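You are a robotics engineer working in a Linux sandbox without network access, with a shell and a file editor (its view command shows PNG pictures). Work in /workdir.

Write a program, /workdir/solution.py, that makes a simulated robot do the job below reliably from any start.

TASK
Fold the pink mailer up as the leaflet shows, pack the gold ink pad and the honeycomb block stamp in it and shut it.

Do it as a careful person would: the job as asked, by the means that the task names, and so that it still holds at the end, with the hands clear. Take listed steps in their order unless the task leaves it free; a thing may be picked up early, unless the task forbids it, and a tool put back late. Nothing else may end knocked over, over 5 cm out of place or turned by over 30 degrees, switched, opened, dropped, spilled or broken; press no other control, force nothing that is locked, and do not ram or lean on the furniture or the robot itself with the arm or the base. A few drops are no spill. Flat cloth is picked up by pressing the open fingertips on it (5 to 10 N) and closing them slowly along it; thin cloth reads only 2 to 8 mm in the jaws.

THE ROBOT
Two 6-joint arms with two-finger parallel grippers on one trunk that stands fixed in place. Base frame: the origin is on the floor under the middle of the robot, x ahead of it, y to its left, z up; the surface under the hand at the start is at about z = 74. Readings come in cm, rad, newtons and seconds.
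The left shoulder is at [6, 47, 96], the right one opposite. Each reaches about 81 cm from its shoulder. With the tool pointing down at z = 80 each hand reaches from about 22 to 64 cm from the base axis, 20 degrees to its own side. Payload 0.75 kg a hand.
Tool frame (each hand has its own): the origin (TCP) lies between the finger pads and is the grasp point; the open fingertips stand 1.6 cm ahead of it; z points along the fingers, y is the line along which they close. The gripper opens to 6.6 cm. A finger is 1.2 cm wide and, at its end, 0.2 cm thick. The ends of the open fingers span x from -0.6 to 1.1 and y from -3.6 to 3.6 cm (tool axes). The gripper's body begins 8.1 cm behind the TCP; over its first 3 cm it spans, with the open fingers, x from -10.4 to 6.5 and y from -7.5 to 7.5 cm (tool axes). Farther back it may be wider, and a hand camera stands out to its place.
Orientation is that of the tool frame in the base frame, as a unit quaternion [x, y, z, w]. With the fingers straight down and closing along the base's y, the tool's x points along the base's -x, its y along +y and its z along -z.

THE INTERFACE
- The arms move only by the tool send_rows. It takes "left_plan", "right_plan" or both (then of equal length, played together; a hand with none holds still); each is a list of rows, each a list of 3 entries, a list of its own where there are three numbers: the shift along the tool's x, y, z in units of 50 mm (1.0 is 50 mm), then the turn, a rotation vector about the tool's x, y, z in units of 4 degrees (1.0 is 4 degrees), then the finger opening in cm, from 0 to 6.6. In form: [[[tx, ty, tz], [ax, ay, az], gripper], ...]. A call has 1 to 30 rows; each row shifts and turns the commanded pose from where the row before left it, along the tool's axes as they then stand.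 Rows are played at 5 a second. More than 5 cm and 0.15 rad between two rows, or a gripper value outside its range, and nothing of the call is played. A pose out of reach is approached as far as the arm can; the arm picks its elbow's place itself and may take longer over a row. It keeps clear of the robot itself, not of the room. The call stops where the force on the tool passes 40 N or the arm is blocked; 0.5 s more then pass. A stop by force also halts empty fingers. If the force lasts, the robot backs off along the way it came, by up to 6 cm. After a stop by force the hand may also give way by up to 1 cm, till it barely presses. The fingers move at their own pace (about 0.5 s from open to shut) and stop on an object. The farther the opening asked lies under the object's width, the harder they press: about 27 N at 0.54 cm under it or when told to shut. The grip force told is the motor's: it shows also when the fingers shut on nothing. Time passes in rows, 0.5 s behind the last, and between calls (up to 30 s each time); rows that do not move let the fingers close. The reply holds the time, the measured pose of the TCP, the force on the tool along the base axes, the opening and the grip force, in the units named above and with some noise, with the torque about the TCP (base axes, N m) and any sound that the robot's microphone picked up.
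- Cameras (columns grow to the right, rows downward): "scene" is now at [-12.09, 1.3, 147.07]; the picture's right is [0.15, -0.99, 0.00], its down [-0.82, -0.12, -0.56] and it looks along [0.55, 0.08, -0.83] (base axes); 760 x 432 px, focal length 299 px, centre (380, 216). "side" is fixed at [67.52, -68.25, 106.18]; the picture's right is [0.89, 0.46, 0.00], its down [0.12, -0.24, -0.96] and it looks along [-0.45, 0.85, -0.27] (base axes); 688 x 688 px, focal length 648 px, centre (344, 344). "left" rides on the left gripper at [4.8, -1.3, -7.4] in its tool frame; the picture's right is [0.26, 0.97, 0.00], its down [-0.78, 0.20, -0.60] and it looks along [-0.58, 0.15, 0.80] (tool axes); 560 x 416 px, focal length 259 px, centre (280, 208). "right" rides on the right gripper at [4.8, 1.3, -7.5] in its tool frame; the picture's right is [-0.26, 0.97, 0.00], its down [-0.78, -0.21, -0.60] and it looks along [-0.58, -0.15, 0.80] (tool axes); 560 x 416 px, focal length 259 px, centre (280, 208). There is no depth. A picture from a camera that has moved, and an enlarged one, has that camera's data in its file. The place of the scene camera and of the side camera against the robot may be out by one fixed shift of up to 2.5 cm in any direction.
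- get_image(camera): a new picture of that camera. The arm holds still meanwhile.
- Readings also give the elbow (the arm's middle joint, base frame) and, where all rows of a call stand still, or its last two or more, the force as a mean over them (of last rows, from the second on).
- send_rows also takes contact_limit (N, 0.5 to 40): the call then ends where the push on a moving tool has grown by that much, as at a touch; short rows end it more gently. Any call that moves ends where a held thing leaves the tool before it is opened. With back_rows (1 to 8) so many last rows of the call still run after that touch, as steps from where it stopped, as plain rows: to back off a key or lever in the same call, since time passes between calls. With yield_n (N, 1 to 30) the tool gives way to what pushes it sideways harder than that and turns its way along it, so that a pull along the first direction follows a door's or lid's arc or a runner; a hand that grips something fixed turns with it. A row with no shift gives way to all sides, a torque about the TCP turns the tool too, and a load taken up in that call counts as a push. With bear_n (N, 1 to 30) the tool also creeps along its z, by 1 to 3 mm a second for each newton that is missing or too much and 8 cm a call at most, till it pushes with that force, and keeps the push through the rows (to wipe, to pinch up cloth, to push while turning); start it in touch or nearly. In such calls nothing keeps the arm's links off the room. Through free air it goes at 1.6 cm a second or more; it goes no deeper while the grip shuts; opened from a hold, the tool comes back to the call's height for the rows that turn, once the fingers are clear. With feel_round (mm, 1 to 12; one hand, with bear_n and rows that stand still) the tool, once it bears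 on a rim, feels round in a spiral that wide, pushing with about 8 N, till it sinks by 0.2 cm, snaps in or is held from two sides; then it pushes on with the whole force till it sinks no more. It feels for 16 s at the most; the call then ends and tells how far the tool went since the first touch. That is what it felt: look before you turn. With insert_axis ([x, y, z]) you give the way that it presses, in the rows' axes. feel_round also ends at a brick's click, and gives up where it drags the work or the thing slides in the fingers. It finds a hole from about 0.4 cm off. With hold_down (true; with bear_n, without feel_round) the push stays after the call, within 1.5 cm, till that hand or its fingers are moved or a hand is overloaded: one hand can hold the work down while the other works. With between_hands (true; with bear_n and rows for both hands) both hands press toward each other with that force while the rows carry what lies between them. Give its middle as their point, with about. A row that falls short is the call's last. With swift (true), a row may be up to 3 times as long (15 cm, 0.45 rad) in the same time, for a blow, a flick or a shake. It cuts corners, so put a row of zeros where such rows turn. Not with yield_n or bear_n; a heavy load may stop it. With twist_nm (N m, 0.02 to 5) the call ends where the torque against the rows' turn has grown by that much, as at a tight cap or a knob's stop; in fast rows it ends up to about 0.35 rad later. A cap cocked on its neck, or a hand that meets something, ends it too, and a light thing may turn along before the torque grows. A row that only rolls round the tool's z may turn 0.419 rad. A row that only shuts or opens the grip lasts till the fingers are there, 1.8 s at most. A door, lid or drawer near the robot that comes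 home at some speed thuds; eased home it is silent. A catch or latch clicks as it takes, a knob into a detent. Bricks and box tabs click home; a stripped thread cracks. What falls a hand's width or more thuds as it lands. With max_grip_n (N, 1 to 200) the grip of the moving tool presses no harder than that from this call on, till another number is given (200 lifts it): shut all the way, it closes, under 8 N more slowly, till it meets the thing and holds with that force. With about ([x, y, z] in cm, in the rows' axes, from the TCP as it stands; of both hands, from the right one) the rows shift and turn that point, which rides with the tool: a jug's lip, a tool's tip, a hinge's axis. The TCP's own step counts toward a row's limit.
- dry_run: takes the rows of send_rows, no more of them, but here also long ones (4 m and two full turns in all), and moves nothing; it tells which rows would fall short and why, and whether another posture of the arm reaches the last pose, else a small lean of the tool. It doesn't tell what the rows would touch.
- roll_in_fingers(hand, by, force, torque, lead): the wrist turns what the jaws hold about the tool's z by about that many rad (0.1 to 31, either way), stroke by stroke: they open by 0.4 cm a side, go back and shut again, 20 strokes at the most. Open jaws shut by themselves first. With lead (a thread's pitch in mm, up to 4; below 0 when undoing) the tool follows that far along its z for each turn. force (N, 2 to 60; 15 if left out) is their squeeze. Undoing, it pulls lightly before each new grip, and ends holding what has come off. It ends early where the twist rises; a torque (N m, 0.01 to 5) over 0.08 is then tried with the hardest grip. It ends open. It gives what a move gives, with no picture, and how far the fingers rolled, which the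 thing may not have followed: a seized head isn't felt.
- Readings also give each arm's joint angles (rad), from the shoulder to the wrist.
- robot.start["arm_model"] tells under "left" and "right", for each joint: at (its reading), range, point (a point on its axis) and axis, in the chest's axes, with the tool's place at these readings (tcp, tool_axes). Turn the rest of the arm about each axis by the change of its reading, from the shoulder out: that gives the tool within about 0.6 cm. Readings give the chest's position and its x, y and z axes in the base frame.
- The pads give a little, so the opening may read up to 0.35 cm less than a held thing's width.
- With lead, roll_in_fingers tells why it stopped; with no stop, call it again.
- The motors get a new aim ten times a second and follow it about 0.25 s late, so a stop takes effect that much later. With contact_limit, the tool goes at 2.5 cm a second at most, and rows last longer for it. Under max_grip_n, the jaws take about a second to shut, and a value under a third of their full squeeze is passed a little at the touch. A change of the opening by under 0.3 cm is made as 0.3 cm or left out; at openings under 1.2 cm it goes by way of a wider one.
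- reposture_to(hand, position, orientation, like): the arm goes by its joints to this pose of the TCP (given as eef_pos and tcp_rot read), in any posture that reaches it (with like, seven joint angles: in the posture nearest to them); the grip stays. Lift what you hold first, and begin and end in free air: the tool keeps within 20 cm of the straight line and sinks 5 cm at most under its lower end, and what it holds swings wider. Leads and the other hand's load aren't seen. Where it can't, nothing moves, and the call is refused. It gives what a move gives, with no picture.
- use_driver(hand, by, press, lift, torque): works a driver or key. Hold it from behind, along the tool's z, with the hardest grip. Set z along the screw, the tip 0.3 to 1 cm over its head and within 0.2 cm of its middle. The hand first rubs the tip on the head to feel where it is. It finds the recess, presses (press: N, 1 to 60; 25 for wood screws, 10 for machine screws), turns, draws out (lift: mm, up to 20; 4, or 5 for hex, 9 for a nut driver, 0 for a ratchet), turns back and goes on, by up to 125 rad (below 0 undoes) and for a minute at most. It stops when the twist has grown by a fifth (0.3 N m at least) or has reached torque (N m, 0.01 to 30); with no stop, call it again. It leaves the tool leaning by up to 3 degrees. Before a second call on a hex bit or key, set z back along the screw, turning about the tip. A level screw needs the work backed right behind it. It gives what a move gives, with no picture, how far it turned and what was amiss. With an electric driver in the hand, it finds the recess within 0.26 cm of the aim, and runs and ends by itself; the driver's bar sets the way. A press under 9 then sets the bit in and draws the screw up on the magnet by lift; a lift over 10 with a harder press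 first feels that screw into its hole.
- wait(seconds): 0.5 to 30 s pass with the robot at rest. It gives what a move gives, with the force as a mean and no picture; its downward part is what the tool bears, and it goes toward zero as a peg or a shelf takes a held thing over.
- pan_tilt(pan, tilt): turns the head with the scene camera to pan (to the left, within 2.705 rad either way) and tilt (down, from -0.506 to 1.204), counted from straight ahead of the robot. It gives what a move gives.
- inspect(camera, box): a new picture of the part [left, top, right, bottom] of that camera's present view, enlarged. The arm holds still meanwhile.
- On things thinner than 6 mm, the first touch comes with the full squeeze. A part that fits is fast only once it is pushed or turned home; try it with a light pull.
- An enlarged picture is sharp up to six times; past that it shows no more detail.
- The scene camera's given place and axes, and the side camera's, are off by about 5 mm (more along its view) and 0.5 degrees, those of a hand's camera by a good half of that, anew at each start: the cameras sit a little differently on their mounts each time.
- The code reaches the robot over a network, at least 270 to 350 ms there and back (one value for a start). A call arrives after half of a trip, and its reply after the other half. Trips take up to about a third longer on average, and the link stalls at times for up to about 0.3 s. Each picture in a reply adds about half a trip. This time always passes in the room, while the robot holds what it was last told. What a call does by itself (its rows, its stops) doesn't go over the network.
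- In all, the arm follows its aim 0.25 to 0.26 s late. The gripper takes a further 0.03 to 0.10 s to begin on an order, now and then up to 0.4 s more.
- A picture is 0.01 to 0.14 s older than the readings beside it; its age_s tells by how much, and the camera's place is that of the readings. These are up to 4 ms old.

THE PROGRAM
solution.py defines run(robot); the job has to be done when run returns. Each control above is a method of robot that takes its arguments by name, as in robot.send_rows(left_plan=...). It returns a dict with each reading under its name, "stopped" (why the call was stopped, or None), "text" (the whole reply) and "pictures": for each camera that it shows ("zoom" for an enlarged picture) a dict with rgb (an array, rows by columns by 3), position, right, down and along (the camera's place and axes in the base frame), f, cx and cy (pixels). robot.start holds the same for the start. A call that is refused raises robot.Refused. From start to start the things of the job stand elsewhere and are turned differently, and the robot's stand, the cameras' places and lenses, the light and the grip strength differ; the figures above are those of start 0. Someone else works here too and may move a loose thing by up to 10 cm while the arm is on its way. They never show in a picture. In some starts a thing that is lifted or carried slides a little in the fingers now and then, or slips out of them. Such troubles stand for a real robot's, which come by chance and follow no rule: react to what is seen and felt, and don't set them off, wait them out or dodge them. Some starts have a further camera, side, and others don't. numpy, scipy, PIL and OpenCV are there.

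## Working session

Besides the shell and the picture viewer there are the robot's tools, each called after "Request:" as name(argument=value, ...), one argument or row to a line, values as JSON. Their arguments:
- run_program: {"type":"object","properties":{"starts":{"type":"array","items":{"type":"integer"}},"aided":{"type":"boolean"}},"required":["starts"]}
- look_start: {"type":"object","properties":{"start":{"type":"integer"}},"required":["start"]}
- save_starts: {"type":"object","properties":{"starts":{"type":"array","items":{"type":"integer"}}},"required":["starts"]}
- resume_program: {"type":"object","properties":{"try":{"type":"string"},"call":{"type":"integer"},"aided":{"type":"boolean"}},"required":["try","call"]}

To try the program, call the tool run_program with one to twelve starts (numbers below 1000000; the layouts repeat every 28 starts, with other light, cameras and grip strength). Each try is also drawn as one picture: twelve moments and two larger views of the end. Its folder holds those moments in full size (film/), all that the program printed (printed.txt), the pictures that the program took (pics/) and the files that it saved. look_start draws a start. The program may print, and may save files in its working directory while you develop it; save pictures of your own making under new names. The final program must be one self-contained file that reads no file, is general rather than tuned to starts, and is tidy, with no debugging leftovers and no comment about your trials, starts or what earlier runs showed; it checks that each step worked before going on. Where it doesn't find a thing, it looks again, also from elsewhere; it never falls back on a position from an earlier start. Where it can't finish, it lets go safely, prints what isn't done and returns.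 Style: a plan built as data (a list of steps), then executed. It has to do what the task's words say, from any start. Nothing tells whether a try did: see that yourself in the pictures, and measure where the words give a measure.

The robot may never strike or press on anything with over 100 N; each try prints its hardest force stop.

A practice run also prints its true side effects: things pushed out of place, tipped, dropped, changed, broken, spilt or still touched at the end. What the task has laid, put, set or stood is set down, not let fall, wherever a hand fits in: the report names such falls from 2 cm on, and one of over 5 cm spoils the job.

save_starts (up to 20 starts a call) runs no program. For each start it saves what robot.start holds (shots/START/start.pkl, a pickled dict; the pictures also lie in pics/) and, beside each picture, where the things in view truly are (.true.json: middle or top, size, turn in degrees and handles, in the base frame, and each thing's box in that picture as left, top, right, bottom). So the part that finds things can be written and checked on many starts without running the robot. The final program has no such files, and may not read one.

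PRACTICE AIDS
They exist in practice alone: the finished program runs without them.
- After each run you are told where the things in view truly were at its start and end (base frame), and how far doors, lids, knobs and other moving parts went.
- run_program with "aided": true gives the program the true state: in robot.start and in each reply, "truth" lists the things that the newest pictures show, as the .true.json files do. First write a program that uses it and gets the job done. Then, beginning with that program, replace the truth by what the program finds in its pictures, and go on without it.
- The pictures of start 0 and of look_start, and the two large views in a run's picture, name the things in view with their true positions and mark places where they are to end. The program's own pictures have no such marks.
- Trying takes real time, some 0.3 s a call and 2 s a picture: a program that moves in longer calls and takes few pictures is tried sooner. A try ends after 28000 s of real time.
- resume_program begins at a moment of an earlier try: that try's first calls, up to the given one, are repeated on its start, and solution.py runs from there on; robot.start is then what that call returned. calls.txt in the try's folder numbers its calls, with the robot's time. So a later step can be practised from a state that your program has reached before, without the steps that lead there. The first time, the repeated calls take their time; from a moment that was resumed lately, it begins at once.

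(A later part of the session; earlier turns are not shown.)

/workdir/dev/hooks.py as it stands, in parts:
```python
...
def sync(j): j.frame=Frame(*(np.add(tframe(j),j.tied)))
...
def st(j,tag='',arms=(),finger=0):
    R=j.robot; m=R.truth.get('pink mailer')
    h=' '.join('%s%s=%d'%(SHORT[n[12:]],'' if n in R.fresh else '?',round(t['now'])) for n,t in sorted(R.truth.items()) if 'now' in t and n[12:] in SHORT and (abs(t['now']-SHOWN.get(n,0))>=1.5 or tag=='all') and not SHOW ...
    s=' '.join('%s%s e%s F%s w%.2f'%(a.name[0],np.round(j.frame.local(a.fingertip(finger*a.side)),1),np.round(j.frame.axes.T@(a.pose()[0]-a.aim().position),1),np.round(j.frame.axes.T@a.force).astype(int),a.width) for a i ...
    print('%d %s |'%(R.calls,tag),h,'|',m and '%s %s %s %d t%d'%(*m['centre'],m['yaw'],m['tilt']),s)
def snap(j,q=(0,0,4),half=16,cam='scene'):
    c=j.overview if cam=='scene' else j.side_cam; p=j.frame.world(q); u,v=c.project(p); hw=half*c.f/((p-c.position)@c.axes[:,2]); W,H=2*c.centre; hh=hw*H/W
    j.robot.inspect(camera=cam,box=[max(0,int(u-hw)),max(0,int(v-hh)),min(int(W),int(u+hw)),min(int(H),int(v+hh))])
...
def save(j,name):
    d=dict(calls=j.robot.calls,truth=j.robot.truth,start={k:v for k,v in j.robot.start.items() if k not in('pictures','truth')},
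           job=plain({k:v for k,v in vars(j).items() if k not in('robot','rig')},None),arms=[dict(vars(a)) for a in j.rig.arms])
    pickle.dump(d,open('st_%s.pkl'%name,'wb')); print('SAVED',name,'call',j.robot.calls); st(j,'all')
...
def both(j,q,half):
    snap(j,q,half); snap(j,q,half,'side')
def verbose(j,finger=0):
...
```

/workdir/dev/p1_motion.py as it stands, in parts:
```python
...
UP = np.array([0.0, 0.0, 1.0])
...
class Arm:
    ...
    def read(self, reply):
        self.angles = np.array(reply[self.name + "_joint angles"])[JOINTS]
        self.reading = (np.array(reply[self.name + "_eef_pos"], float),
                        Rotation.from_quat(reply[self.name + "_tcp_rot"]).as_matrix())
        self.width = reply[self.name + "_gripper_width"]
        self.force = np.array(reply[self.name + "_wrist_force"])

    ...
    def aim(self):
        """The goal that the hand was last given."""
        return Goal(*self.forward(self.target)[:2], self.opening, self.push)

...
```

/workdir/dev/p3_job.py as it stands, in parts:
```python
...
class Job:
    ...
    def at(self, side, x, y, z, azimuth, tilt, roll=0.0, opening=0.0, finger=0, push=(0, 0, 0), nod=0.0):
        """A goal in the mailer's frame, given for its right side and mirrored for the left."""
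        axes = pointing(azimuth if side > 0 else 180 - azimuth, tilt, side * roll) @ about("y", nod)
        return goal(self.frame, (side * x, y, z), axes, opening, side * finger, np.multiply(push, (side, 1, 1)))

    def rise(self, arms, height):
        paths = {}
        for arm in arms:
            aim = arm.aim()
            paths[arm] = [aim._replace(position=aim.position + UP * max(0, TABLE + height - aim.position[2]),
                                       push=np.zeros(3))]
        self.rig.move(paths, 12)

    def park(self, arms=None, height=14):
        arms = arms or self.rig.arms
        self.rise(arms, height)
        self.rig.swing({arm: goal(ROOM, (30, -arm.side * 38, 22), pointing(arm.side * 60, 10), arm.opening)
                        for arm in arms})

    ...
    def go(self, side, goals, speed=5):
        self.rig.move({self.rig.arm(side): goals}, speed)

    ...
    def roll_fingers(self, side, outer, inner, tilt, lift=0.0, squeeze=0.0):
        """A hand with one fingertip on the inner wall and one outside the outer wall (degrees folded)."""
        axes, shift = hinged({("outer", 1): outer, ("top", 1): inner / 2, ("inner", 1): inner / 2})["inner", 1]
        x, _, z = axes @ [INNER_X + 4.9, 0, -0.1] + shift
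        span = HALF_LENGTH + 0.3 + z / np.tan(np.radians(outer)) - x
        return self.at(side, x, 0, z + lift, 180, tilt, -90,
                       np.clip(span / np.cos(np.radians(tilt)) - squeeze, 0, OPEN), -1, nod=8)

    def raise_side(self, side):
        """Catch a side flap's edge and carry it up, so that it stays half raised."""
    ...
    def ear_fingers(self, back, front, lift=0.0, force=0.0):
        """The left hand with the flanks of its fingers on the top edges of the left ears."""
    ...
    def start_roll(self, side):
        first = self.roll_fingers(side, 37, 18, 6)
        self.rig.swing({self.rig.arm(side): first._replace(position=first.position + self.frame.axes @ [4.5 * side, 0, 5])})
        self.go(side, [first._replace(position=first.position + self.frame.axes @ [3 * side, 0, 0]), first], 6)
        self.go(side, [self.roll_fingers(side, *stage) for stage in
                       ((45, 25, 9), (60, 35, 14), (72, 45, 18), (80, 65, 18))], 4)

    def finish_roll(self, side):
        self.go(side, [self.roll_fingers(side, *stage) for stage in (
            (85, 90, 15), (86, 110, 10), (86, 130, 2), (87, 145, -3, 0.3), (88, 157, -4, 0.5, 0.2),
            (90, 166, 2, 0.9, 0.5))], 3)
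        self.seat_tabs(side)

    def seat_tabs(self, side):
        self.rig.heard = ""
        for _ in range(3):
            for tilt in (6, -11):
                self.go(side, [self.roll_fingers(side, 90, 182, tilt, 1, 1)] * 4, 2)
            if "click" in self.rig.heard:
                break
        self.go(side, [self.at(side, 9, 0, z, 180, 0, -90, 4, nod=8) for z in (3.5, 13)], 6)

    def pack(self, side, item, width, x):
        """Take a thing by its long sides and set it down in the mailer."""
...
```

```bash
cd /workdir; cat dev/p2_vision.py; cat dev/hooks.py; cat dev/build.sh
```

```text
# ---------------------------------------------------------------- the mailer's shape
# Its frame: origin under the middle of the bottom panel, x toward the right side wall, y toward the lid.

CARD = 0.3
HALF_LENGTH, HALF_WIDTH, HEIGHT = 9.32, 5.9, 6.1      # between creases
EAR_X, EAR_END = 9.0, 14.4
TOP_X, INNER_X, SIDE_END = 15.43, 16.11, 21.97
WING_X, WING_END = 8.2, 13.35
LID_Y, TUCK_Y, TUCK_END = 12.0, 23.46, 28.75


def mirrored(half):
    """A polygon from its right half."""
    return np.array(list(half) + [(-x, y) for x, y in half[::-1] if x], float)


FRONT_EDGE = [(0, -10.87), (0.54, -11.01), (0.94, -11.41), (1.08, -11.95), (EAR_X, -11.95)]
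EAR_EDGE = [(EAR_X, 6.1), (14.1, 6.15), (EAR_END, 6.45), (EAR_END, 10.25), (12.0, 11.55), (EAR_X, 11.8)]
WING_EDGE = [(WING_X, 12.25), (9.35, 12.6), (10.75, 13.5), (12.15, 15.25), (WING_END, 17.3), (WING_END, 21.1),
             (WING_X, 22.9)]
TUCK_EDGE = [(7.75, TUCK_Y), (7.75, 27.0), (7.3, 28.2), (6.1, TUCK_END)]
SIDE_EDGE = [(15.42, 6.02), (15.42, 5.67), (16.1, 5.67), (SIDE_END, 5.38)]
OUTLINE = mirrored(FRONT_EDGE + [(x, -y) for x, y in EAR_EDGE[:0:-1]] + [(x, -y) for x, y in SIDE_EDGE]
                   + SIDE_EDGE[::-1] + EAR_EDGE[1:] + WING_EDGE + [(WING_X, TUCK_Y)] + TUCK_EDGE)
SLOTS = [np.array([(-0.22, -1.22), (-0.22, 1.22), (0.22, 1.22), (0.22, -1.22)]) + (x, y)
         for x in (-8.68, 8.68) for y in (-3.12, 3.12)]


def flap_table():
    """For each flap: its parent, a point of its crease, the crease's direction, and its outline when flat."""
    def band(half, near, far):
        return [(-half, near), (half, near), (half, far), (-half, far)]

    table = {"back": (None, (0, HALF_WIDTH), (1, 0), band(EAR_X, HALF_WIDTH, LID_Y)),
             "front": (None, (0, -HALF_WIDTH), (-1, 0), mirrored(FRONT_EDGE + [(EAR_X, -HALF_WIDTH)])),
             "lid": ("back", (0, LID_Y), (1, 0), band(WING_X, LID_Y, TUCK_Y)),
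             "tuck": ("lid", (0, TUCK_Y), (1, 0), mirrored(TUCK_EDGE))}
    for side in (-1, 1):
        for name, parent, x, outline in [
                ("back ear", "back", EAR_X, EAR_EDGE),
                ("front ear", "front", EAR_X, [(x, -y) for x, y in EAR_EDGE]),
                ("wing", "lid", WING_X, WING_EDGE),
                ("outer", None, HALF_LENGTH, [point[::-1] for point in band(6.02, HALF_LENGTH, TOP_X)]),
                ("top", ("outer", side), TOP_X, [point[::-1] for point in band(5.67, TOP_X, INNER_X)]),
                ("inner", ("top", side), INNER_X, [(INNER_X, -5.67), (SIDE_END, -5.38), (SIDE_END, 5.38),
                                                   (INNER_X, 5.67)])]:
            table[name, side] = (parent, (side * x, 0), (0, -side), np.array(outline) * (side, 1))
    return table


FLAPS = flap_table()
BOTTOM = np.array([(-1, -1), (1, -1), (1, 1), (-1, 1)]) * (HALF_LENGTH, HALF_WIDTH)


def hinged(folds):
    """For each flap the turn and shift that take it from flat to its place, with creases folded by these degrees."""
    places = {None: (np.eye(3), np.zeros(3))}
    for name, (parent, point, direction, _) in FLAPS.items():
        axes, shift = places[parent]
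        point = np.r_[point, CARD / 2]
        rotation = turn(np.r_[direction, 0] * np.radians(folds.get(name, 0)))
        places[name] = (axes @ rotation, axes @ (point - rotation @ point) + shift)
    return places


def panels(folds):
    """The corners of every panel (None: the bottom) in the mailer's frame."""
    return {name: lifted(FLAPS[name][3] if name else BOTTOM, CARD / 2) @ axes.T + shift
            for name, (axes, shift) in hinged(folds).items()}


def rim_points(polygons, spacing):
    """Points along anticlockwise polygons, and the outward direction at each."""
    points, outward = [], []
    for polygon in polygons:
        for a, b in zip(polygon, np.roll(polygon, -1, 0)):
            length = np.linalg.norm(b - a)
            count = int((length - 0.2) / spacing)
            for part in (np.arange(count) + 0.5) / max(count, 1):
                points.append(a + part * (b - a))
                outward.append(np.array([b[1] - a[1], a[0] - b[0]]) / length)
    return np.array(points), np.array(outward)


def lifted(points, height):
    return np.c_[points, np.full(len(points), height)]


RIM, RIM_OUTWARD = rim_points([OUTLINE] + SLOTS, 0.4)
FIELD = np.mgrid[-26:26:0.9, -16:33:0.9].reshape(2, -1).T
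FIELD_DEPTH = np.array([cv2.pointPolygonTest(OUTLINE.astype(np.float32), tuple(p), True) for p in FIELD])
FIELD, FIELD_SIDE = FIELD[np.abs(FIELD_DEPTH) < 4], np.sign(FIELD_DEPTH[np.abs(FIELD_DEPTH) < 4])


# ---------------------------------------------------------------- pictures

class Camera(namedtuple("Camera", "position axes f centre")):
    """A pinhole camera; the columns of `axes` are the picture's right, down and along."""

    @classmethod
    def of(cls, picture):
        axes = np.array([picture["right"], picture["down"], picture["along"]], float).T
        return cls(np.array(picture["position"], float), axes, picture["f"], np.array([picture["cx"], picture["cy"]]))

    def project(self, points):
        local = (points - self.position) @ self.axes
        return self.centre + self.f * local[..., :2] / np.maximum(local[..., 2:], 1e-3)

    def on_level(self, pixels, height):
        """The points at a height that show at these pixels."""
        rays = (np.asarray(pixels, float) - self.centre) / self.f @ self.axes[:, :2].T + self.axes[:, 2]
        return self.position + rays * (height - self.position[2]) / rays[..., 2:]

    def moved(self, change, pivot):
        """Shifted by change[:3] and turned by change[3:] about a pivot."""
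        rotation = turn(change[3:])
        return self._replace(position=rotation @ (self.position - pivot) + pivot + change[:3],
                             axes=rotation @ self.axes)


class Colours:
    """Where a picture shows pink card and where the wooden table."""

    def __init__(self, rgb):
        self.rgb = rgb
        smooth = cv2.GaussianBlur(rgb.astype(np.float32), (0, 0), 0.8) + 4
        red, blue = np.log(smooth[..., 0] / smooth[..., 1]), np.log(smooth[..., 2] / smooth[..., 1])
        self.light = smooth.mean(-1)
        self.pink = (red + blue > 0.2) & (red > 0.18) & (self.light > 45)
        self.wood = (red + blue < 0.05) & (red - blue > 0.25) & (self.light > 40)
        self.pinkness = smooth @ np.float32([1, -2, 1])

    def within(self, pixels, margin):
        return ((pixels > margin) & (pixels < np.array(self.rgb.shape[1::-1]) - margin)).all(-1)


def sample(image, pixels):
    return map_coordinates(image.astype(np.float32, copy=False), [pixels[..., 1] - 0.5, pixels[..., 0] - 0.5], order=1)


# Points of the blank's rim (its frame), where each was seen, and the direction across the rim in the picture.
Sighting = namedtuple("Sighting", "points pixels across")


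def sight_rim(colours, camera, frame, reach):
    """Find the flat blank's rim within `reach` pixels of where the camera should show it."""
    def shown(points):
        return camera.project(frame.world(lifted(points, CARD)))

    expected = shown(RIM)
    along = shown(RIM + 0.05 * RIM_OUTWARD[:, ::-1] * [-1, 1]) - expected
    across = along[:, ::-1] * [1, -1] / (np.linalg.norm(along, axis=1)[:, None] + 1e-9)
    across *= np.sign((across * (shown(RIM + 0.05 * RIM_OUTWARD) - expected)).sum(1))[:, None]
    steps = np.arange(-reach - 5, reach + 5.01, 0.5)
    lines = expected[:, None] + across[:, None] * steps[:, None]
    pink, wood, level = (sample(image, lines) for image in (colours.pink, colours.wood, colours.pinkness))
    found = np.full(len(RIM), np.nan)
    for i in np.flatnonzero(colours.within(expected, 4)):
        ends = [j for j in np.flatnonzero((pink[i, :-1] >= 0.5) & (pink[i, 1:] < 0.5))
                if 8 <= j < len(steps) - 10 and pink[i, j - 4:j].min() > 0.5 and wood[i, j + 1:j + 16].max() > 0.5]
        if ends:
            j = min(ends, key=lambda end: abs(steps[end]))
            half = (level[i, j - 7:j - 3].mean() + level[i, j + 3:j + 7].mean()) / 2
            for k in range(j - 5, j + 5):
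                if level[i, k] >= half > level[i, k + 1]:
                    found[i] = steps[k] + 0.5 * (level[i, k] - half) / (level[i, k] - level[i, k + 1])
                    break
    seen = ~np.isnan(found)
    return Sighting(lifted(RIM[seen], CARD), expected[seen] + across[seen] * found[seen, None], across[seen])


def misfit(sighting, camera, frame):
    return ((camera.project(frame.world(sighting.points)) - sighting.pixels) * sighting.across).sum(1)


def match_blank(colours, camera, frame, pivot, doubt):
    """The sighting of the flat blank by a camera whose place is in doubt by so much (3 shifts, 3 turns)."""
    votes = cv2.GaussianBlur(colours.pink.astype(np.float32) - colours.wood, (0, 0), 2)
    field = frame.world(lifted(FIELD, CARD))

    def conflict(guess):
        pixels = camera.moved(guess * doubt, pivot).project(field)
        agreement = sample(votes, pixels) * FIELD_SIDE
        return np.maximum(-agreement, 0).sum() - 0.03 * np.maximum(agreement, 0).sum() + 0.5 * guess @ guess

    guesses = sorted(np.random.default_rng(0).normal(size=(200, 6)), key=conflict)[:2] + [np.zeros(6)]
    guess = min((minimize(conflict, g, method="Powell", options={"xtol": 0.02, "ftol": 1e-3}) for g in guesses),
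                key=lambda result: result.fun).x
    for reach in (14, 8, 4, 3):
        sighting = sight_rim(colours, camera.moved(guess * doubt, pivot), frame, reach)
        if len(sighting.points) < 60:
            return None
        fit = least_squares(lambda g: np.r_[misfit(sighting, camera.moved(g * doubt, pivot), frame), 0.3 * g],
                            guess, loss="soft_l1" if reach > 4 else "cauchy", f_scale=max(0.5, reach / 6))
        guess = fit.x
    return sighting if np.median(np.abs(fit.fun[:-6])) < 0.8 else None


def search_blank(colours, camera):
    """Roughly where the flat blank lies, with its lid away from the robot, or None."""
    cells = np.mgrid[-5:95:0.5, -60:60:0.5].transpose(1, 2, 0)
    pixels = camera.project(np.concatenate([cells, np.full(cells.shape[:2] + (1,), TABLE)], -1))
    votes = sample(colours.pink.astype(np.float32) - colours.wood, pixels)
    best = (0, None)
    for yaw in np.arange(-165, -14, 3):
        shape = np.zeros((130, 130), np.float32)
        corners = (OUTLINE @ about("z", yaw)[:2, :2].T * 2 + 65)[:, ::-1]
        cv2.fillPoly(shape, [np.round(corners).astype(np.int32)], 1)
        scores = cv2.matchTemplate(votes, 2 * shape - cv2.dilate(shape, np.ones((9, 9))), cv2.TM_CCORR)
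        row, column = np.unravel_index(scores.argmax(), scores.shape)
        if scores.max() / shape.sum() > best[0]:
            best = (scores.max() / shape.sum(), Frame(*cells[row + 65, column + 65], yaw))
    return best[1] if best[0] > 0.6 else None


# ---------------------------------------------------------------- calibration

# A picture of the flat blank: by which arm's camera (None: the scene camera), at which joint readings, the camera
# as it was told, what it showed, and the number of the place where the blank lay.
View = namedtuple("View", "arm angles camera sighting place")


def hand_camera(arm, angles, told, offset, mount):
    """Where a hand's camera truly is."""
    read_tcp, read_axes, _ = arm.forward(angles)
    tcp, axes, _ = arm.forward(angles + offset)
    return told._replace(position=tcp + axes @ (read_axes.T @ (told.position - read_tcp) + mount[:3]),
                         axes=axes @ turn(mount[3:]) @ read_axes.T @ told.axes)


def calibrate(arms, views, places):
    """Set the arms' joint offsets and camera mounts; give the scene camera's error and the blank's places."""
    doubt = np.r_[np.tile(np.r_[np.radians([1.5, 0.7, 0.7, 3, 2, 3]), [0.3] * 3, [0.005] * 3], 2),
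                  [1.5] * 3, [0.009] * 3, np.tile([3, 3, 5], len(places))]

    def unpack(guess):
        values = guess * doubt
        return (dict(zip(arms, values[:24].reshape(2, 2, 6))), values[24:30],
                [Frame(*(change + place)) for change, place in zip(values[30:].reshape(-1, 3), places)])

    def misfits(guess):
        errors, scene, frames = unpack(guess)
        cameras = [hand_camera(v.arm, v.angles, v.camera, *errors[v.arm]) if v.arm
                   else v.camera.moved(scene, v.camera.position) for v in views]
        return np.concatenate([misfit(v.sighting, camera, frames[v.place])[::2] for v, camera in zip(views, cameras)]
                              + [1.5 * guess])

    fit = least_squares(misfits, np.zeros(len(doubt)), loss="soft_l1", max_nfev=25, ftol=1e-4)
    errors, scene, frames = unpack(fit.x)
    for arm in arms:
        arm.target = arm.target + errors[arm][0] - arm.offset
        arm.offset, arm.mount = errors[arm]
    return scene, frames, np.median(np.abs(fit.fun))


# ---------------------------------------------------------------- dev hooks
import pickle, base64, zlib, traceback
np.set_printoptions(precision=2, suppress=True, linewidth=200)
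SHORT={'front wall':'F','back wall':'B','lid':'lid','tuck flap':'tuck'}
for _s in ('left','right'):
    for _k,_v in {'front ear':'fe','back ear':'be','outer wall':'out','wall top':'top','inner wall':'in','lid wing':'wing'}.items(): SHORT[_s+' '+_k]=_s[0].upper()+_v
SHOWN={}
class Spy:
    def __init__(s,robot,calls): s._r=robot; s.start=robot.start; s.Refused=robot.Refused; s.calls=calls; s.last=robot.start; s.truth={}; s.log=[]; s.fresh=set(); s.note(robot.start); s.job=None
    def note(s,r):
        if r.get('truth'): s.fresh=set()
        for t in r.get('truth') or []: s.truth[t['name']]=t; s.fresh.add(t['name'])
    def __getattr__(s,n):
        f=getattr(s._r,n)
        def call(**k):
            r=f(**k); s.calls+=1; s.note(r); s.last=r
            if n=='send_rows':
                known=('t:','chest','head','stops so')+tuple(h+k for h in ('left_','right_') for k in ('eef','tcp','wrist','gripper','joint','elbow'))+('left joints allow','right joints allow')
                extra=[l for l in r['text'].split('\n') if not l.startswith(known) and 'joints allow' not in l]
                if extra: print('  [%d]'%s.calls,' / '.join(extra)[:300])
                s.log.append({a.name:(a.command,a.target.copy(),a.offset.copy(),a.lead.copy(),a.push.copy(),r[a.name+'_joint angles'],r[a.name+'_wrist_force'],r[a.name+'_wrist_torque']) for a in s.job.rig.arms})
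            return r
        return call
def tframe(j):
    T=j.robot.truth; m=T['pink mailer']; yaw=m['yaw']
    ps={'left outer wall':(-9.32,0),'right outer wall':(9.32,0),'front wall':(0,-5.9),'back wall':(0,5.9)}
    A=[(ps[k],T['pink mailer '+k]['pivot'][:2]) for k in ps if 'pink mailer '+k in j.robot.fresh]+[((0,0),m['centre'][:2])]
    a=np.array([x[0] for x in A],float); b=np.array([x[1] for x in A])
    if len(A)>2:
        a0,b0=a-a.mean(0),b-b.mean(0); y=np.degrees(np.arctan2((a0[:,0]*b0[:,1]-a0[:,1]*b0[:,0]).sum(),(a0*b0).sum())); yaw=np.clip(y,yaw-.5,yaw+.5)
    return Frame(*(b-a@about('z',yaw)[:2,:2].T).mean(0),yaw)
def tie(j): j.tied=np.subtract(j.frame,tframe(j))
def sync(j): j.frame=Frame(*(np.add(tframe(j),j.tied)))
def ang(j,k): return next(j.robot.truth['pink mailer '+n]['now'] for n,v in SHORT.items() if v==k)
def st(j,tag='',arms=(),finger=0):
    R=j.robot; m=R.truth.get('pink mailer')
    h=' '.join('%s%s=%d'%(SHORT[n[12:]],'' if n in R.fresh else '?',round(t['now'])) for n,t in sorted(R.truth.items()) if 'now' in t and n[12:] in SHORT and (abs(t['now']-SHOWN.get(n,0))>=1.5 or tag=='all') and not SHOWN.update({n:t['now']}))
    s=' '.join('%s%s e%s F%s w%.2f'%(a.name[0],np.round(j.frame.local(a.fingertip(finger*a.side)),1),np.round(j.frame.axes.T@(a.pose()[0]-a.aim().position),1),np.round(j.frame.axes.T@a.force).astype(int),a.width) for a in arms)
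    print('%d %s |'%(R.calls,tag),h,'|',m and '%s %s %s %d t%d'%(*m['centre'],m['yaw'],m['tilt']),s)
def snap(j,q=(0,0,4),half=16,cam='scene'):
    c=j.overview if cam=='scene' else j.side_cam; p=j.frame.world(q); u,v=c.project(p); hw=half*c.f/((p-c.position)@c.axes[:,2]); W,H=2*c.centre; hh=hw*H/W
    j.robot.inspect(camera=cam,box=[max(0,int(u-hw)),max(0,int(v-hh)),min(int(W),int(u+hw)),min(int(H),int(v+hh))])
class P_(pickle.Pickler):
    def persistent_id(s,o): return 'robot' if isinstance(o,Spy) else None
    def reducer_override(s,o):
        return NotImplemented
def plain(o,arms):
    if isinstance(o,Arm): return ('@arm',o.name)
    if isinstance(o,tuple) and hasattr(o,'_fields'): return ('@nt',type(o).__name__,[plain(x,arms) for x in o])
    if isinstance(o,list): return [plain(x,arms) for x in o]
    if isinstance(o,dict): return {k:plain(x,arms) for k,x in o.items()}
    return o
def unplain(o,j):
    if isinstance(o,tuple) and len(o) and isinstance(o[0],str):
        if o[0]=='@arm': return getattr(j.rig,o[1])
        if o[0]=='@nt': return globals()[o[1]](*[unplain(x,j) for x in o[2]])
    if isinstance(o,list): return [unplain(x,j) for x in o]
    if isinstance(o,dict): return {k:unplain(x,j) for k,x in o.items()}
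    return o
def save(j,name):
    d=dict(calls=j.robot.calls,truth=j.robot.truth,start={k:v for k,v in j.robot.start.items() if k not in('pictures','truth')},
           job=plain({k:v for k,v in vars(j).items() if k not in('robot','rig')},None),arms=[dict(vars(a)) for a in j.rig.arms])
    pickle.dump(d,open('st_%s.pkl'%name,'wb')); print('SAVED',name,'call',j.robot.calls); st(j,'all')
def begin(robot):
    d=pickle.loads(zlib.decompress(base64.b64decode(STATE))) if STATE else None
    R=Spy(robot,d['calls'] if d else 0)
    if d: R.start=d['start']; R.truth={**d['truth'],**R.truth}
    j=Job(R); R.job=j
    if d:
        for a,v in zip(j.rig.arms,d['arms']): vars(a).update(v)
        vars(j).update(unplain(d['job'],j))
    elif 'side' in robot.start['pictures']: j.side_cam=Camera.of(robot.start['pictures']['side'])
    return j
def run(robot):
    j=begin(robot)
    try: experiment(j)
    except Failed as e: print('FAILED',str(e)[:300],[(f.name,f.lineno) for f in traceback.extract_tb(e.__traceback__)][1:])
    except Exception: print(traceback.format_exc()[-900:])
    pickle.dump(j.robot.log,open('log.pkl','wb'))
def step(j,arm,goals,tag,speed=5,finger=0,**k):
    for i,g in enumerate(goals):
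        j.rig.move({arm:[g]},speed,**k); st(j,'%s.%d'%(tag,i),[arm],finger)
def hold(j,s,x,y,az,tilt,roll=0,force=12,opening=0):
    a=j.rig.arm(s); j.rig.swing({a:j.at(s,x,y,12,az,tilt,roll,opening)})
    j.rig.move({a:[j.at(s,x,y,2,az,tilt,roll,opening),j.at(s,x,y,0.4+0.6*np.sin(np.radians(tilt))*(roll==0),az,tilt,roll,opening,push=(0,0,-force))]},6); st(j,'hold',[a])
def both(j,q,half):
    snap(j,q,half); snap(j,q,half,'side')
def verbose(j,finger=0):
    mv=j.rig.move
    def move(paths,*a,**k):
        import sys
        f=sys._getframe(1)
        if f.f_code.co_name=='go': f=f.f_back
        try: mv(paths,*a,**k)
        finally: st(j,f.f_code.co_name,list(paths),j.finger)
    j.rig.move=move; j.finger=finger
#!/bin/bash
# build.sh experiment.py [state.pkl]
cd /workdir/dev
cat p[0-9]_*.py hooks.py $1 > ../solution.py
if [ -n "$2" ]; then python3 -c "
import zlib,base64,pickle,sys
b=open('/workdir/runs/$2','rb').read(); print('STATE=%r'%base64.b64encode(zlib.compress(b)).decode()); print('resume at call',pickle.loads(b)['calls'],file=sys.stderr)" >> ../solution.py; else echo "STATE=None" >> ../solution.py; fi
python3 -m py_compile ../solution.py
```

```bash
cd /workdir; for f in x4 x5 x6 x7; do echo "--- $f"; cat dev/$f.py; done; cat dev/c2.py dev/clear.py dev/mont.py
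```

```text
--- x4
def experiment(j):
    R=j.rig.right; L=j.rig.left; verbose(j,0); tie(j)
    j.hold(-1,0,-3.8,270,5); sync(j)
    j.pry(1,8.6,EAR_END,EAR_X,50); sync(j)
    j.lift_wall(1); j.go(1,[j.wall_finger(1,7.6,102,6,1.8,8)],4); j.leave_wall(1,(85,65,45,30)); sync(j)
    j.drag(-1,HALF_WAY); j.rise([R,L],12); sync(j); save(j,'slid')
    j.hold(-1,7,-9.6,180,48,0,3,24); sync(j)
    j.crease_back_wall(); j.park(); sync(j); save(j,'back')
    j.hold(-1,0,-2.5,90,8,180); sync(j)
    j.drag(-1,WORK_PLACE); j.rise([L],12); sync(j)
    j.hold(-1,1,2.3,90,14,180); sync(j)
    j.pry(1,-8.6,EAR_END,EAR_X,50); sync(j)
    j.lift_wall(-1); j.crease_front_wall()
    j.park(); sync(j); save(j,'walls'); both(j,(0,4,8),20)
--- x5
def experiment(j):
    R=j.rig.right; L=j.rig.left; verbose(j,0)
    for s in (1,-1):
        j.hold(-s,1.5,0,180,12,180,4); sync(j)
        j.fold_ear(s,1,64); sync(j)
        j.fold_ear(s,-1,77); j.park(); sync(j)
    save(j,'ears'); both(j,(0,4,8),20)
    j.hold(-1,3,-2,180,18,180,2); sync(j); j.finger=-1
    j.raise_side(1); sync(j); save(j,'raised'); both(j,(8,0,6),18)
--- x6
def ear_press(j,s,back,front,x,lift=0,force=0,eb=75,ef=75):
    pl=hinged({'back':back,'front':front,('back ear',1):eb,('front ear',1):ef}); r=np.interp(x,(3,5.4),(5.65,4.35))
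    b=pl['back ear',1][0]@[EAR_X+x,HALF_WIDTH+r,.15]+pl['back ear',1][1]; f=pl['front ear',1][0]@[EAR_X+x,-HALF_WIDTH-r,.15]+pl['front ear',1][1]
    m=(b+f)/2
    return j.at(s,m[0]-2.2,m[1],m[2]+.58+lift,180,74,0,min(OPEN,b[1]-f[1]-.3),push=(0,0,-force))
def experiment(j):
    R=j.rig.right; L=j.rig.left; verbose(j,-1); st(j,'all')
    j.hold(-1,-0.5,0,180,18,180,3); sync(j)
    j.rig.swing({R:j.at(1,7,-10,12,180,30)}); j.go(1,[j.at(1,7,-10,4.5,180,30),j.at(1,7,-6,4.8,180,30,push=(0,2,0)),j.at(1,7,-10,4.5,180,30),j.at(1,7,-10,12,180,30),j.at(1,18,-10,13,180,40)],6)
    j.rig.swing({R:j.at(1,19,11,13,180,52)}); j.go(1,[j.at(1,16,11.5,2.5,180,52),j.at(1,8.2,11,2.2,180,52),j.at(1,7.6,6.2,4,198,52,push=(0,-4,0)),j.at(1,8.2,11,2.5,180,52),j.at(1,16,11.5,4,180,52),j.at(1,20,11,14,180,52)],6)
    a=L.aim(); j.rise([L],4); j.hold(-1,3,-2,180,18,180,2); sync(j); j.raise_side(1)
    sync(j)
    g=j.roll_fingers(1,35,20); X=j.frame.axes[:,0]
    j.rig.swing({R:g._replace(position=g.position+4.5*X+5*UP)})
    j.go(1,[g._replace(position=g.position+3*X),g],6)
    j.go(1,[j.roll_fingers(1,*a) for a in ((45,25),(60,35),(72,45),(78,60),(80,72))],4)
    j.rise([L],14); B,F=ang(j,'B'),ang(j,'F'); sync(j)
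    g=ear_press(j,-1,B,F,5.0,6); j.rig.swing({L:g._replace(position=g.position-3*X+2*UP)}); j.finger=0
    j.go(-1,[g,ear_press(j,-1,B,F,5.0,1)],6); j.go(-1,[ear_press(j,-1,B,F,5.0,0,4)],2); both(j,(-4,0,4),16)
    for t in (.33,.66,1): j.go(-1,[ear_press(j,-1,B+t*(93-B),F+t*(93-F),4.9,0,5+7*t)],2)
    both(j,(0,0,4),16); save(j,'pressed'); j.finger=-1
    for a in ((82,90),(83,110),(84,130),(86,150),(88,170),(90,180)):
        g=j.roll_fingers(1,*a); j.go(1,[g._replace(push=-UP*np.interp(a[1],(60,110,180),(0,5,5)))],3)
    j.go(1,[R.aim()._replace(opening=0)],3); j.rig.pause(1); st(j,'p',[R],-1); snap(j,(8,0,4),12)
    j.go(1,[R.aim()._replace(opening=3)],3); j.rise([R,L],12); st(j,'all');  snap(j,(0,0,4),16)
--- x7
def experiment(j):
    R=j.rig.right; L=j.rig.left; verbose(j,-1)
    g=j.roll_fingers(1,88,55,15); j.go(1,[R.aim()._replace(opening=6.6),g,j.roll_fingers(1,90,70,15)],3)
    j.go(1,[j.roll_fingers(1,*a) for a in ((87,90,15),(86,110,10),(86,130,2),(87,145,-3,.3),(88,157,-4,.5,.2))],3)
    j.go(1,[j.roll_fingers(1,*a) for a in ((90,166,2,.9,.5),(90,180,3,1,1))],3)
    j.rig.pause(1); st(j,'p',[R],-1); save(j,'pinched')
    for t in (-4,-10,0): j.go(1,[j.roll_fingers(1,90,182,t,1,1)],2); j.rig.pause(1); st(j,'t%d'%t,[R],-1)
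    for n in (12,6):
        j.rig.move({R:[R.aim()]*5},3,max_grip_n=n); j.rig.pause(2); st(j,'n%d'%n,[R],-1)
    j.rig.move({R:[j.roll_fingers(1,88,166,0,.8)]},1,max_grip_n=200); j.go(1,[j.roll_fingers(1,88,145,0)],3);  st(j,'all');  snap(j,(0,0,4),16)
exec(open('clear.py').read())
j.frame=Frame(40.4,.3,-93)
B={'back':88,'front':87}
for s in (1,-1): B.update({('outer',s):90,('top',s):80,('inner',s):100,('back ear',s):90,('front ear',s):90})
for s in (1,-1):
  H=j.at(-s,2.8,-6.1,4,180,15,180,.3)
  for a in (-25,30,90,135,178): check('w%d'%a,{s:j.wing_finger(s,a,0,a>170),-s:H},{**B,('wing',s):max(a,0)},.4)
  check('pack',{s:goal(j.frame,(s*3.3,.5,.9),pointing(90,14,180),6)},B,.4)
import pickle,numpy as np
for f in ('p1_motion.py','p2_vision.py','p3_job.py'): exec(open('/workdir/dev/'+f).read())
np.set_printoptions(precision=1,suppress=True,linewidth=200)
class FakeRobot: start=pickle.load(open('/workdir/shots/3/start.pkl','rb'))
j=Job(FakeRobot); j.frame=WORK_PLACE
def box(x0,x1,y0,y1,h0,h1):
    g=np.stack(np.meshgrid(*[np.linspace(a,b,max(2,int(abs(b-a)/.6)+1)) for a,b in ((x0,x1),(y0,y1),(h0,h1))]),-1).reshape(-1,3); return g
def hand(o,side):
    P={}
    for f in (-1,1):
        pts=[]
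        for h in np.arange(0,9.1,.3):
            hh=min(h,6.3); pts.append(box(-.6-.29*hh,.6+.29*hh,f*(o/2+max(0,hh-2)*.13),f*(o/2+.2+.36*hh),h,h))
        P['f%+d'%f]=np.vstack(pts)
    P['rail']=box(-2,2,-7.5,7.5,9.1,12); P['cam']=box(2,6.3,side*1.3-1,side*1.3+1,9.1,11.4)
    P['dummy']=np.vstack([box(-4,-7,-1.5,1.5,13,15.5),box(-7,-10,-2.5,2.5,12,15.5),box(-9,-11.5,-2.5,2.5,11.3,14)]); P['wrist']=box(-4,2,-3,3,12,24)
    return {k:v*[1,1,-1]+[0,0,TIP] for k,v in P.items()}
def cloud(g,side): return {k:j.frame.local(v@g.axes.T+g.position) for k,v in hand(g.opening,side).items()}
def check(tag,goals,folds,lim=1.0):
    from scipy.spatial import cKDTree
    pl=hinged(folds); out=[]; C={s:cloud(g,s) for s,g in goals.items()}
    for s,g in goals.items():
        q=j.rig.arm(s).posture(g); out.append('%s q=%s'%('LR'[s>0],None if q is None else np.round(np.degrees(q)).astype(int)))
        for k,p in C[s].items():
            if p[:,2].min()<lim and k[0]!='f': out.append('%s/table %.1f'%(k,p[:,2].min()))
            w=j.frame.world(p); d=np.hypot(np.maximum(w[:,0]-18,0),np.maximum(w[:,2]-83.3,0)).min()
            if d<lim+.5: out.append('%s/deck %.1f'%(k,d))
            for n,(A,t) in pl.items():
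                if n is None: continue
                l=(p-t)@A; near=l[np.abs(l[:,2]-.15)<lim+.2]; poly=np.float32(FLAPS[n][3])
                if len(near):
                    d=np.array([np.hypot(max(0,-cv2.pointPolygonTest(poly,(float(x),float(y)),True)),z-.15) for x,y,z in near])-.15
                    if d.min()<lim:
                        ins=np.array([cv2.pointPolygonTest(poly,(float(x),float(y)),False)>0 for x,y,z in near]); z=near[ins,2]-.15
                        thru=len(z) and z.min()<-.3 and z.max()>.3
                        out.append('%s/%s %s'%(k,n if isinstance(n,str) else n[0]+'LR'[n[1]>0],'THRU' if thru else '%.1f'%d.min()))
    if len(C)==2:
        d=cKDTree(np.vstack(list(C[1].values()))).query(np.vstack(list(C[-1].values())))[0].min()
        out.append('hands %.1f'%d)
    print(tag,'|',', '.join(out))
import sys,glob
from PIL import Image,ImageDraw
# usage: mont.py out cols width files...
out,cols,w=sys.argv[1],int(sys.argv[2]),int(sys.argv[3]); fs=sys.argv[4:]
ims=[Image.open(f).convert('RGB') for f in fs]
ims=[i.resize((w,int(i.height*w/i.width)),Image.LANCZOS) for i in ims]
rows=[ims[k:k+cols] for k in range(0,len(ims),cols)]
W=Image.new('RGB',(w*cols,sum(max(i.height for i in r) for r in rows)))
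y=0;n=0
for r in rows:
    for k,i in enumerate(r):
        W.paste(i,(k*w,y)); ImageDraw.Draw(W).text((k*w+3,y+3),fs[n].split('/')[-1][:-4],fill=(255,255,0)); n+=1
    y+=max(i.height for i in r)
W.save(out)
```

```bash
cd /workdir; cat runs/036_start3/printed.txt | tail -30; ls runs/036_start3 runs/036_start3/pics
```

```text
281 experiment | B?=62 F?=73 Lbe=71 Lfe=76 Rbe=90 Rfe=90 Rin=14 Rout=90 Rtop=52 | 40.2 0.3 74.2 -93 t0 r[4.5 0.2 8.7] e[0.  0.2 0.1] F[ 8 -4  2] w5.33
283 experiment | B=87 Rin=48 Rtop=99 | 40.2 0.3 74.1 -93 t0 r[6.4 0.4 3.1] e[-0.1  0.4  0.6] F[ 9 -5  9] w3.00
285 experiment | Rin=98 Rtop=73 | 40.3 0.3 74.1 -93 t0 r[8.  0.6 3.2] e[0.1 0.6 0.8] F[ 1  1 10] w1.32
286 p |  | 40.3 0.3 74.1 -93 t0 r[8.1 0.5 3.2] e[0.2 0.5 0.8] F[1 1 9] w1.30
SAVED pinched call 286
286 all | B=87 F?=73 Lbe=70 Lfe=75 Lin?=0 Lwing=0 Lout=1 Ltop=0 lid?=0 Rbe=90 Rfe=90 Rin=99 Rwing=1 Rout=90 Rtop=72 tuck?=0 | 40.3 0.3 74.1 -93 t0 
288 experiment |  | 40.3 0.3 74.1 -93 t0 r[8.  0.5 3. ] e[0.1 0.5 0.7] F[14 -7 12] w1.34
289 t-4 | Rin=109 Rtop=69 | 40.3 0.3 74.1 -93 t0 r[8.3 0.6 3.1] e[0.2 0.5 0.8] F[14 -6 10] w1.03
  [291] heard: click, click
291 experiment | Rin=101 Rtop=80 | 40.4 0.3 74.2 -93 t0 r[8.5 0.7 2.9] e[0.4 0.7 0.6] F[ 17 -11  10] w1.06
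292 t-10 |  | 40.4 0.3 74.1 -93 t0 r[8.4 0.7 2.9] e[0.4 0.6 0.6] F[17 -8 10] w1.08
294 experiment |  | 40.4 0.3 74.1 -93 t0 r[8.5 0.7 2.9] e[0.3 0.7 0.6] F[-1  3  8] w0.84
295 t0 |  | 40.4 0.3 74.1 -93 t0 r[8.4 0.7 2.9] e[0.2 0.7 0.6] F[-1  3  7] w0.84
  [297] left_mean force: [-4.05, 6.24, 27.02] / right_mean force: [2.47, 1.05, 7.42]
297 experiment |  | 40.4 0.3 74.1 -93 t0 r[8.4 0.7 3. ] e[0.2 0.7 0.6] F[-2  2  6] w0.89
298 n12 |  | 40.4 0.3 74.1 -93 t0 r[8.4 0.7 2.9] e[0.2 0.6 0.6] F[1 2 6] w0.89
  [300] left_mean force: [-3.81, 6.21, 26.91] / right_mean force: [1.31, -0.75, 6.03]
300 experiment |  | 40.4 0.3 74.1 -93 t0 r[8.4 0.8 3. ] e[0.2 0.7 0.6] F[1 1 6] w0.91
301 n6 |  | 40.4 0.3 74.1 -93 t0 r[8.4 0.7 2.9] e[0.3 0.7 0.6] F[1 1 6] w0.91
303 experiment | F=86 | 40.4 0.3 74.2 -93 t0 r[7.  0.2 3.3] e[-0.3  0.2  0.7] F[ 7 -5  1] w2.38
305 experiment |  | 40.4 0.3 74.2 -93 t0 r[ 5.5 -0.3  2.5] e[-0.2 -0.3 -0.2] F[ 7 -4  2] w4.03
305 all | B=88 F=86 Lbe=70 Lfe=74 Lin?=0 Lwing=0 Lout=1 Ltop=0 lid?=0 Rbe=90 Rfe=90 Rin=100 Rwing?=1 Rout=90 Rtop=80 tuck?=0 | 40.4 0.3 74.2 -93 t0 
runs/036_start3:
calls.txt
film
film.png
log.pkl
pics
printed.txt
solution.py
st_pinched.pkl

runs/036_start3/pics:
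328_zoom.json
328_zoom.png
356_zoom.json
356_zoom.png
```

```bash
cd /workdir/dev; python3 - <<'E'
s=open('p3_job.py').read()
s=s.replace('''                break
        self.go(side, [self.at(side, 9, 0, z, 180, 0, -90, 4, nod=8) for z in (3.5, 13)], 6)
''','''                break
        self.go(side, [self.roll_fingers(side, 90, 182, 0, 1, 1)], 2)

    def leave_side(self, side):
        self.go(side, [self.at(side, 8.9, 0, z, 180, 0, -90, 3, nod=8) for z in (2.5, 13)], 6)
''')
open('p3_job.py','w').write(s)
E
cat > x8.py <<'E'
def experiment(j):
    R=j.rig.right; L=j.rig.left; verbose(j,-1)
    j.seat_tabs(1)
    j.go(1,[R.aim()._replace(push=-10*UP)])
    j.go(-1,[j.ear_fingers(88,88,3)]); j.rise([L],14); sync(j); st(j,'all')
    j.raise_side(-1); sync(j); st(j,'all')
    j.start_roll(-1); snap(j,(0,0,4),16)
    j.finish_roll(-1); j.leave_side(-1); j.leave_side(1); j.park(); sync(j); save(j,'box'); both(j,(0,0,4),16)
E
./build.sh x8.py 036_start3/st_pinched.pkl
```

```text
resume at call 286
```

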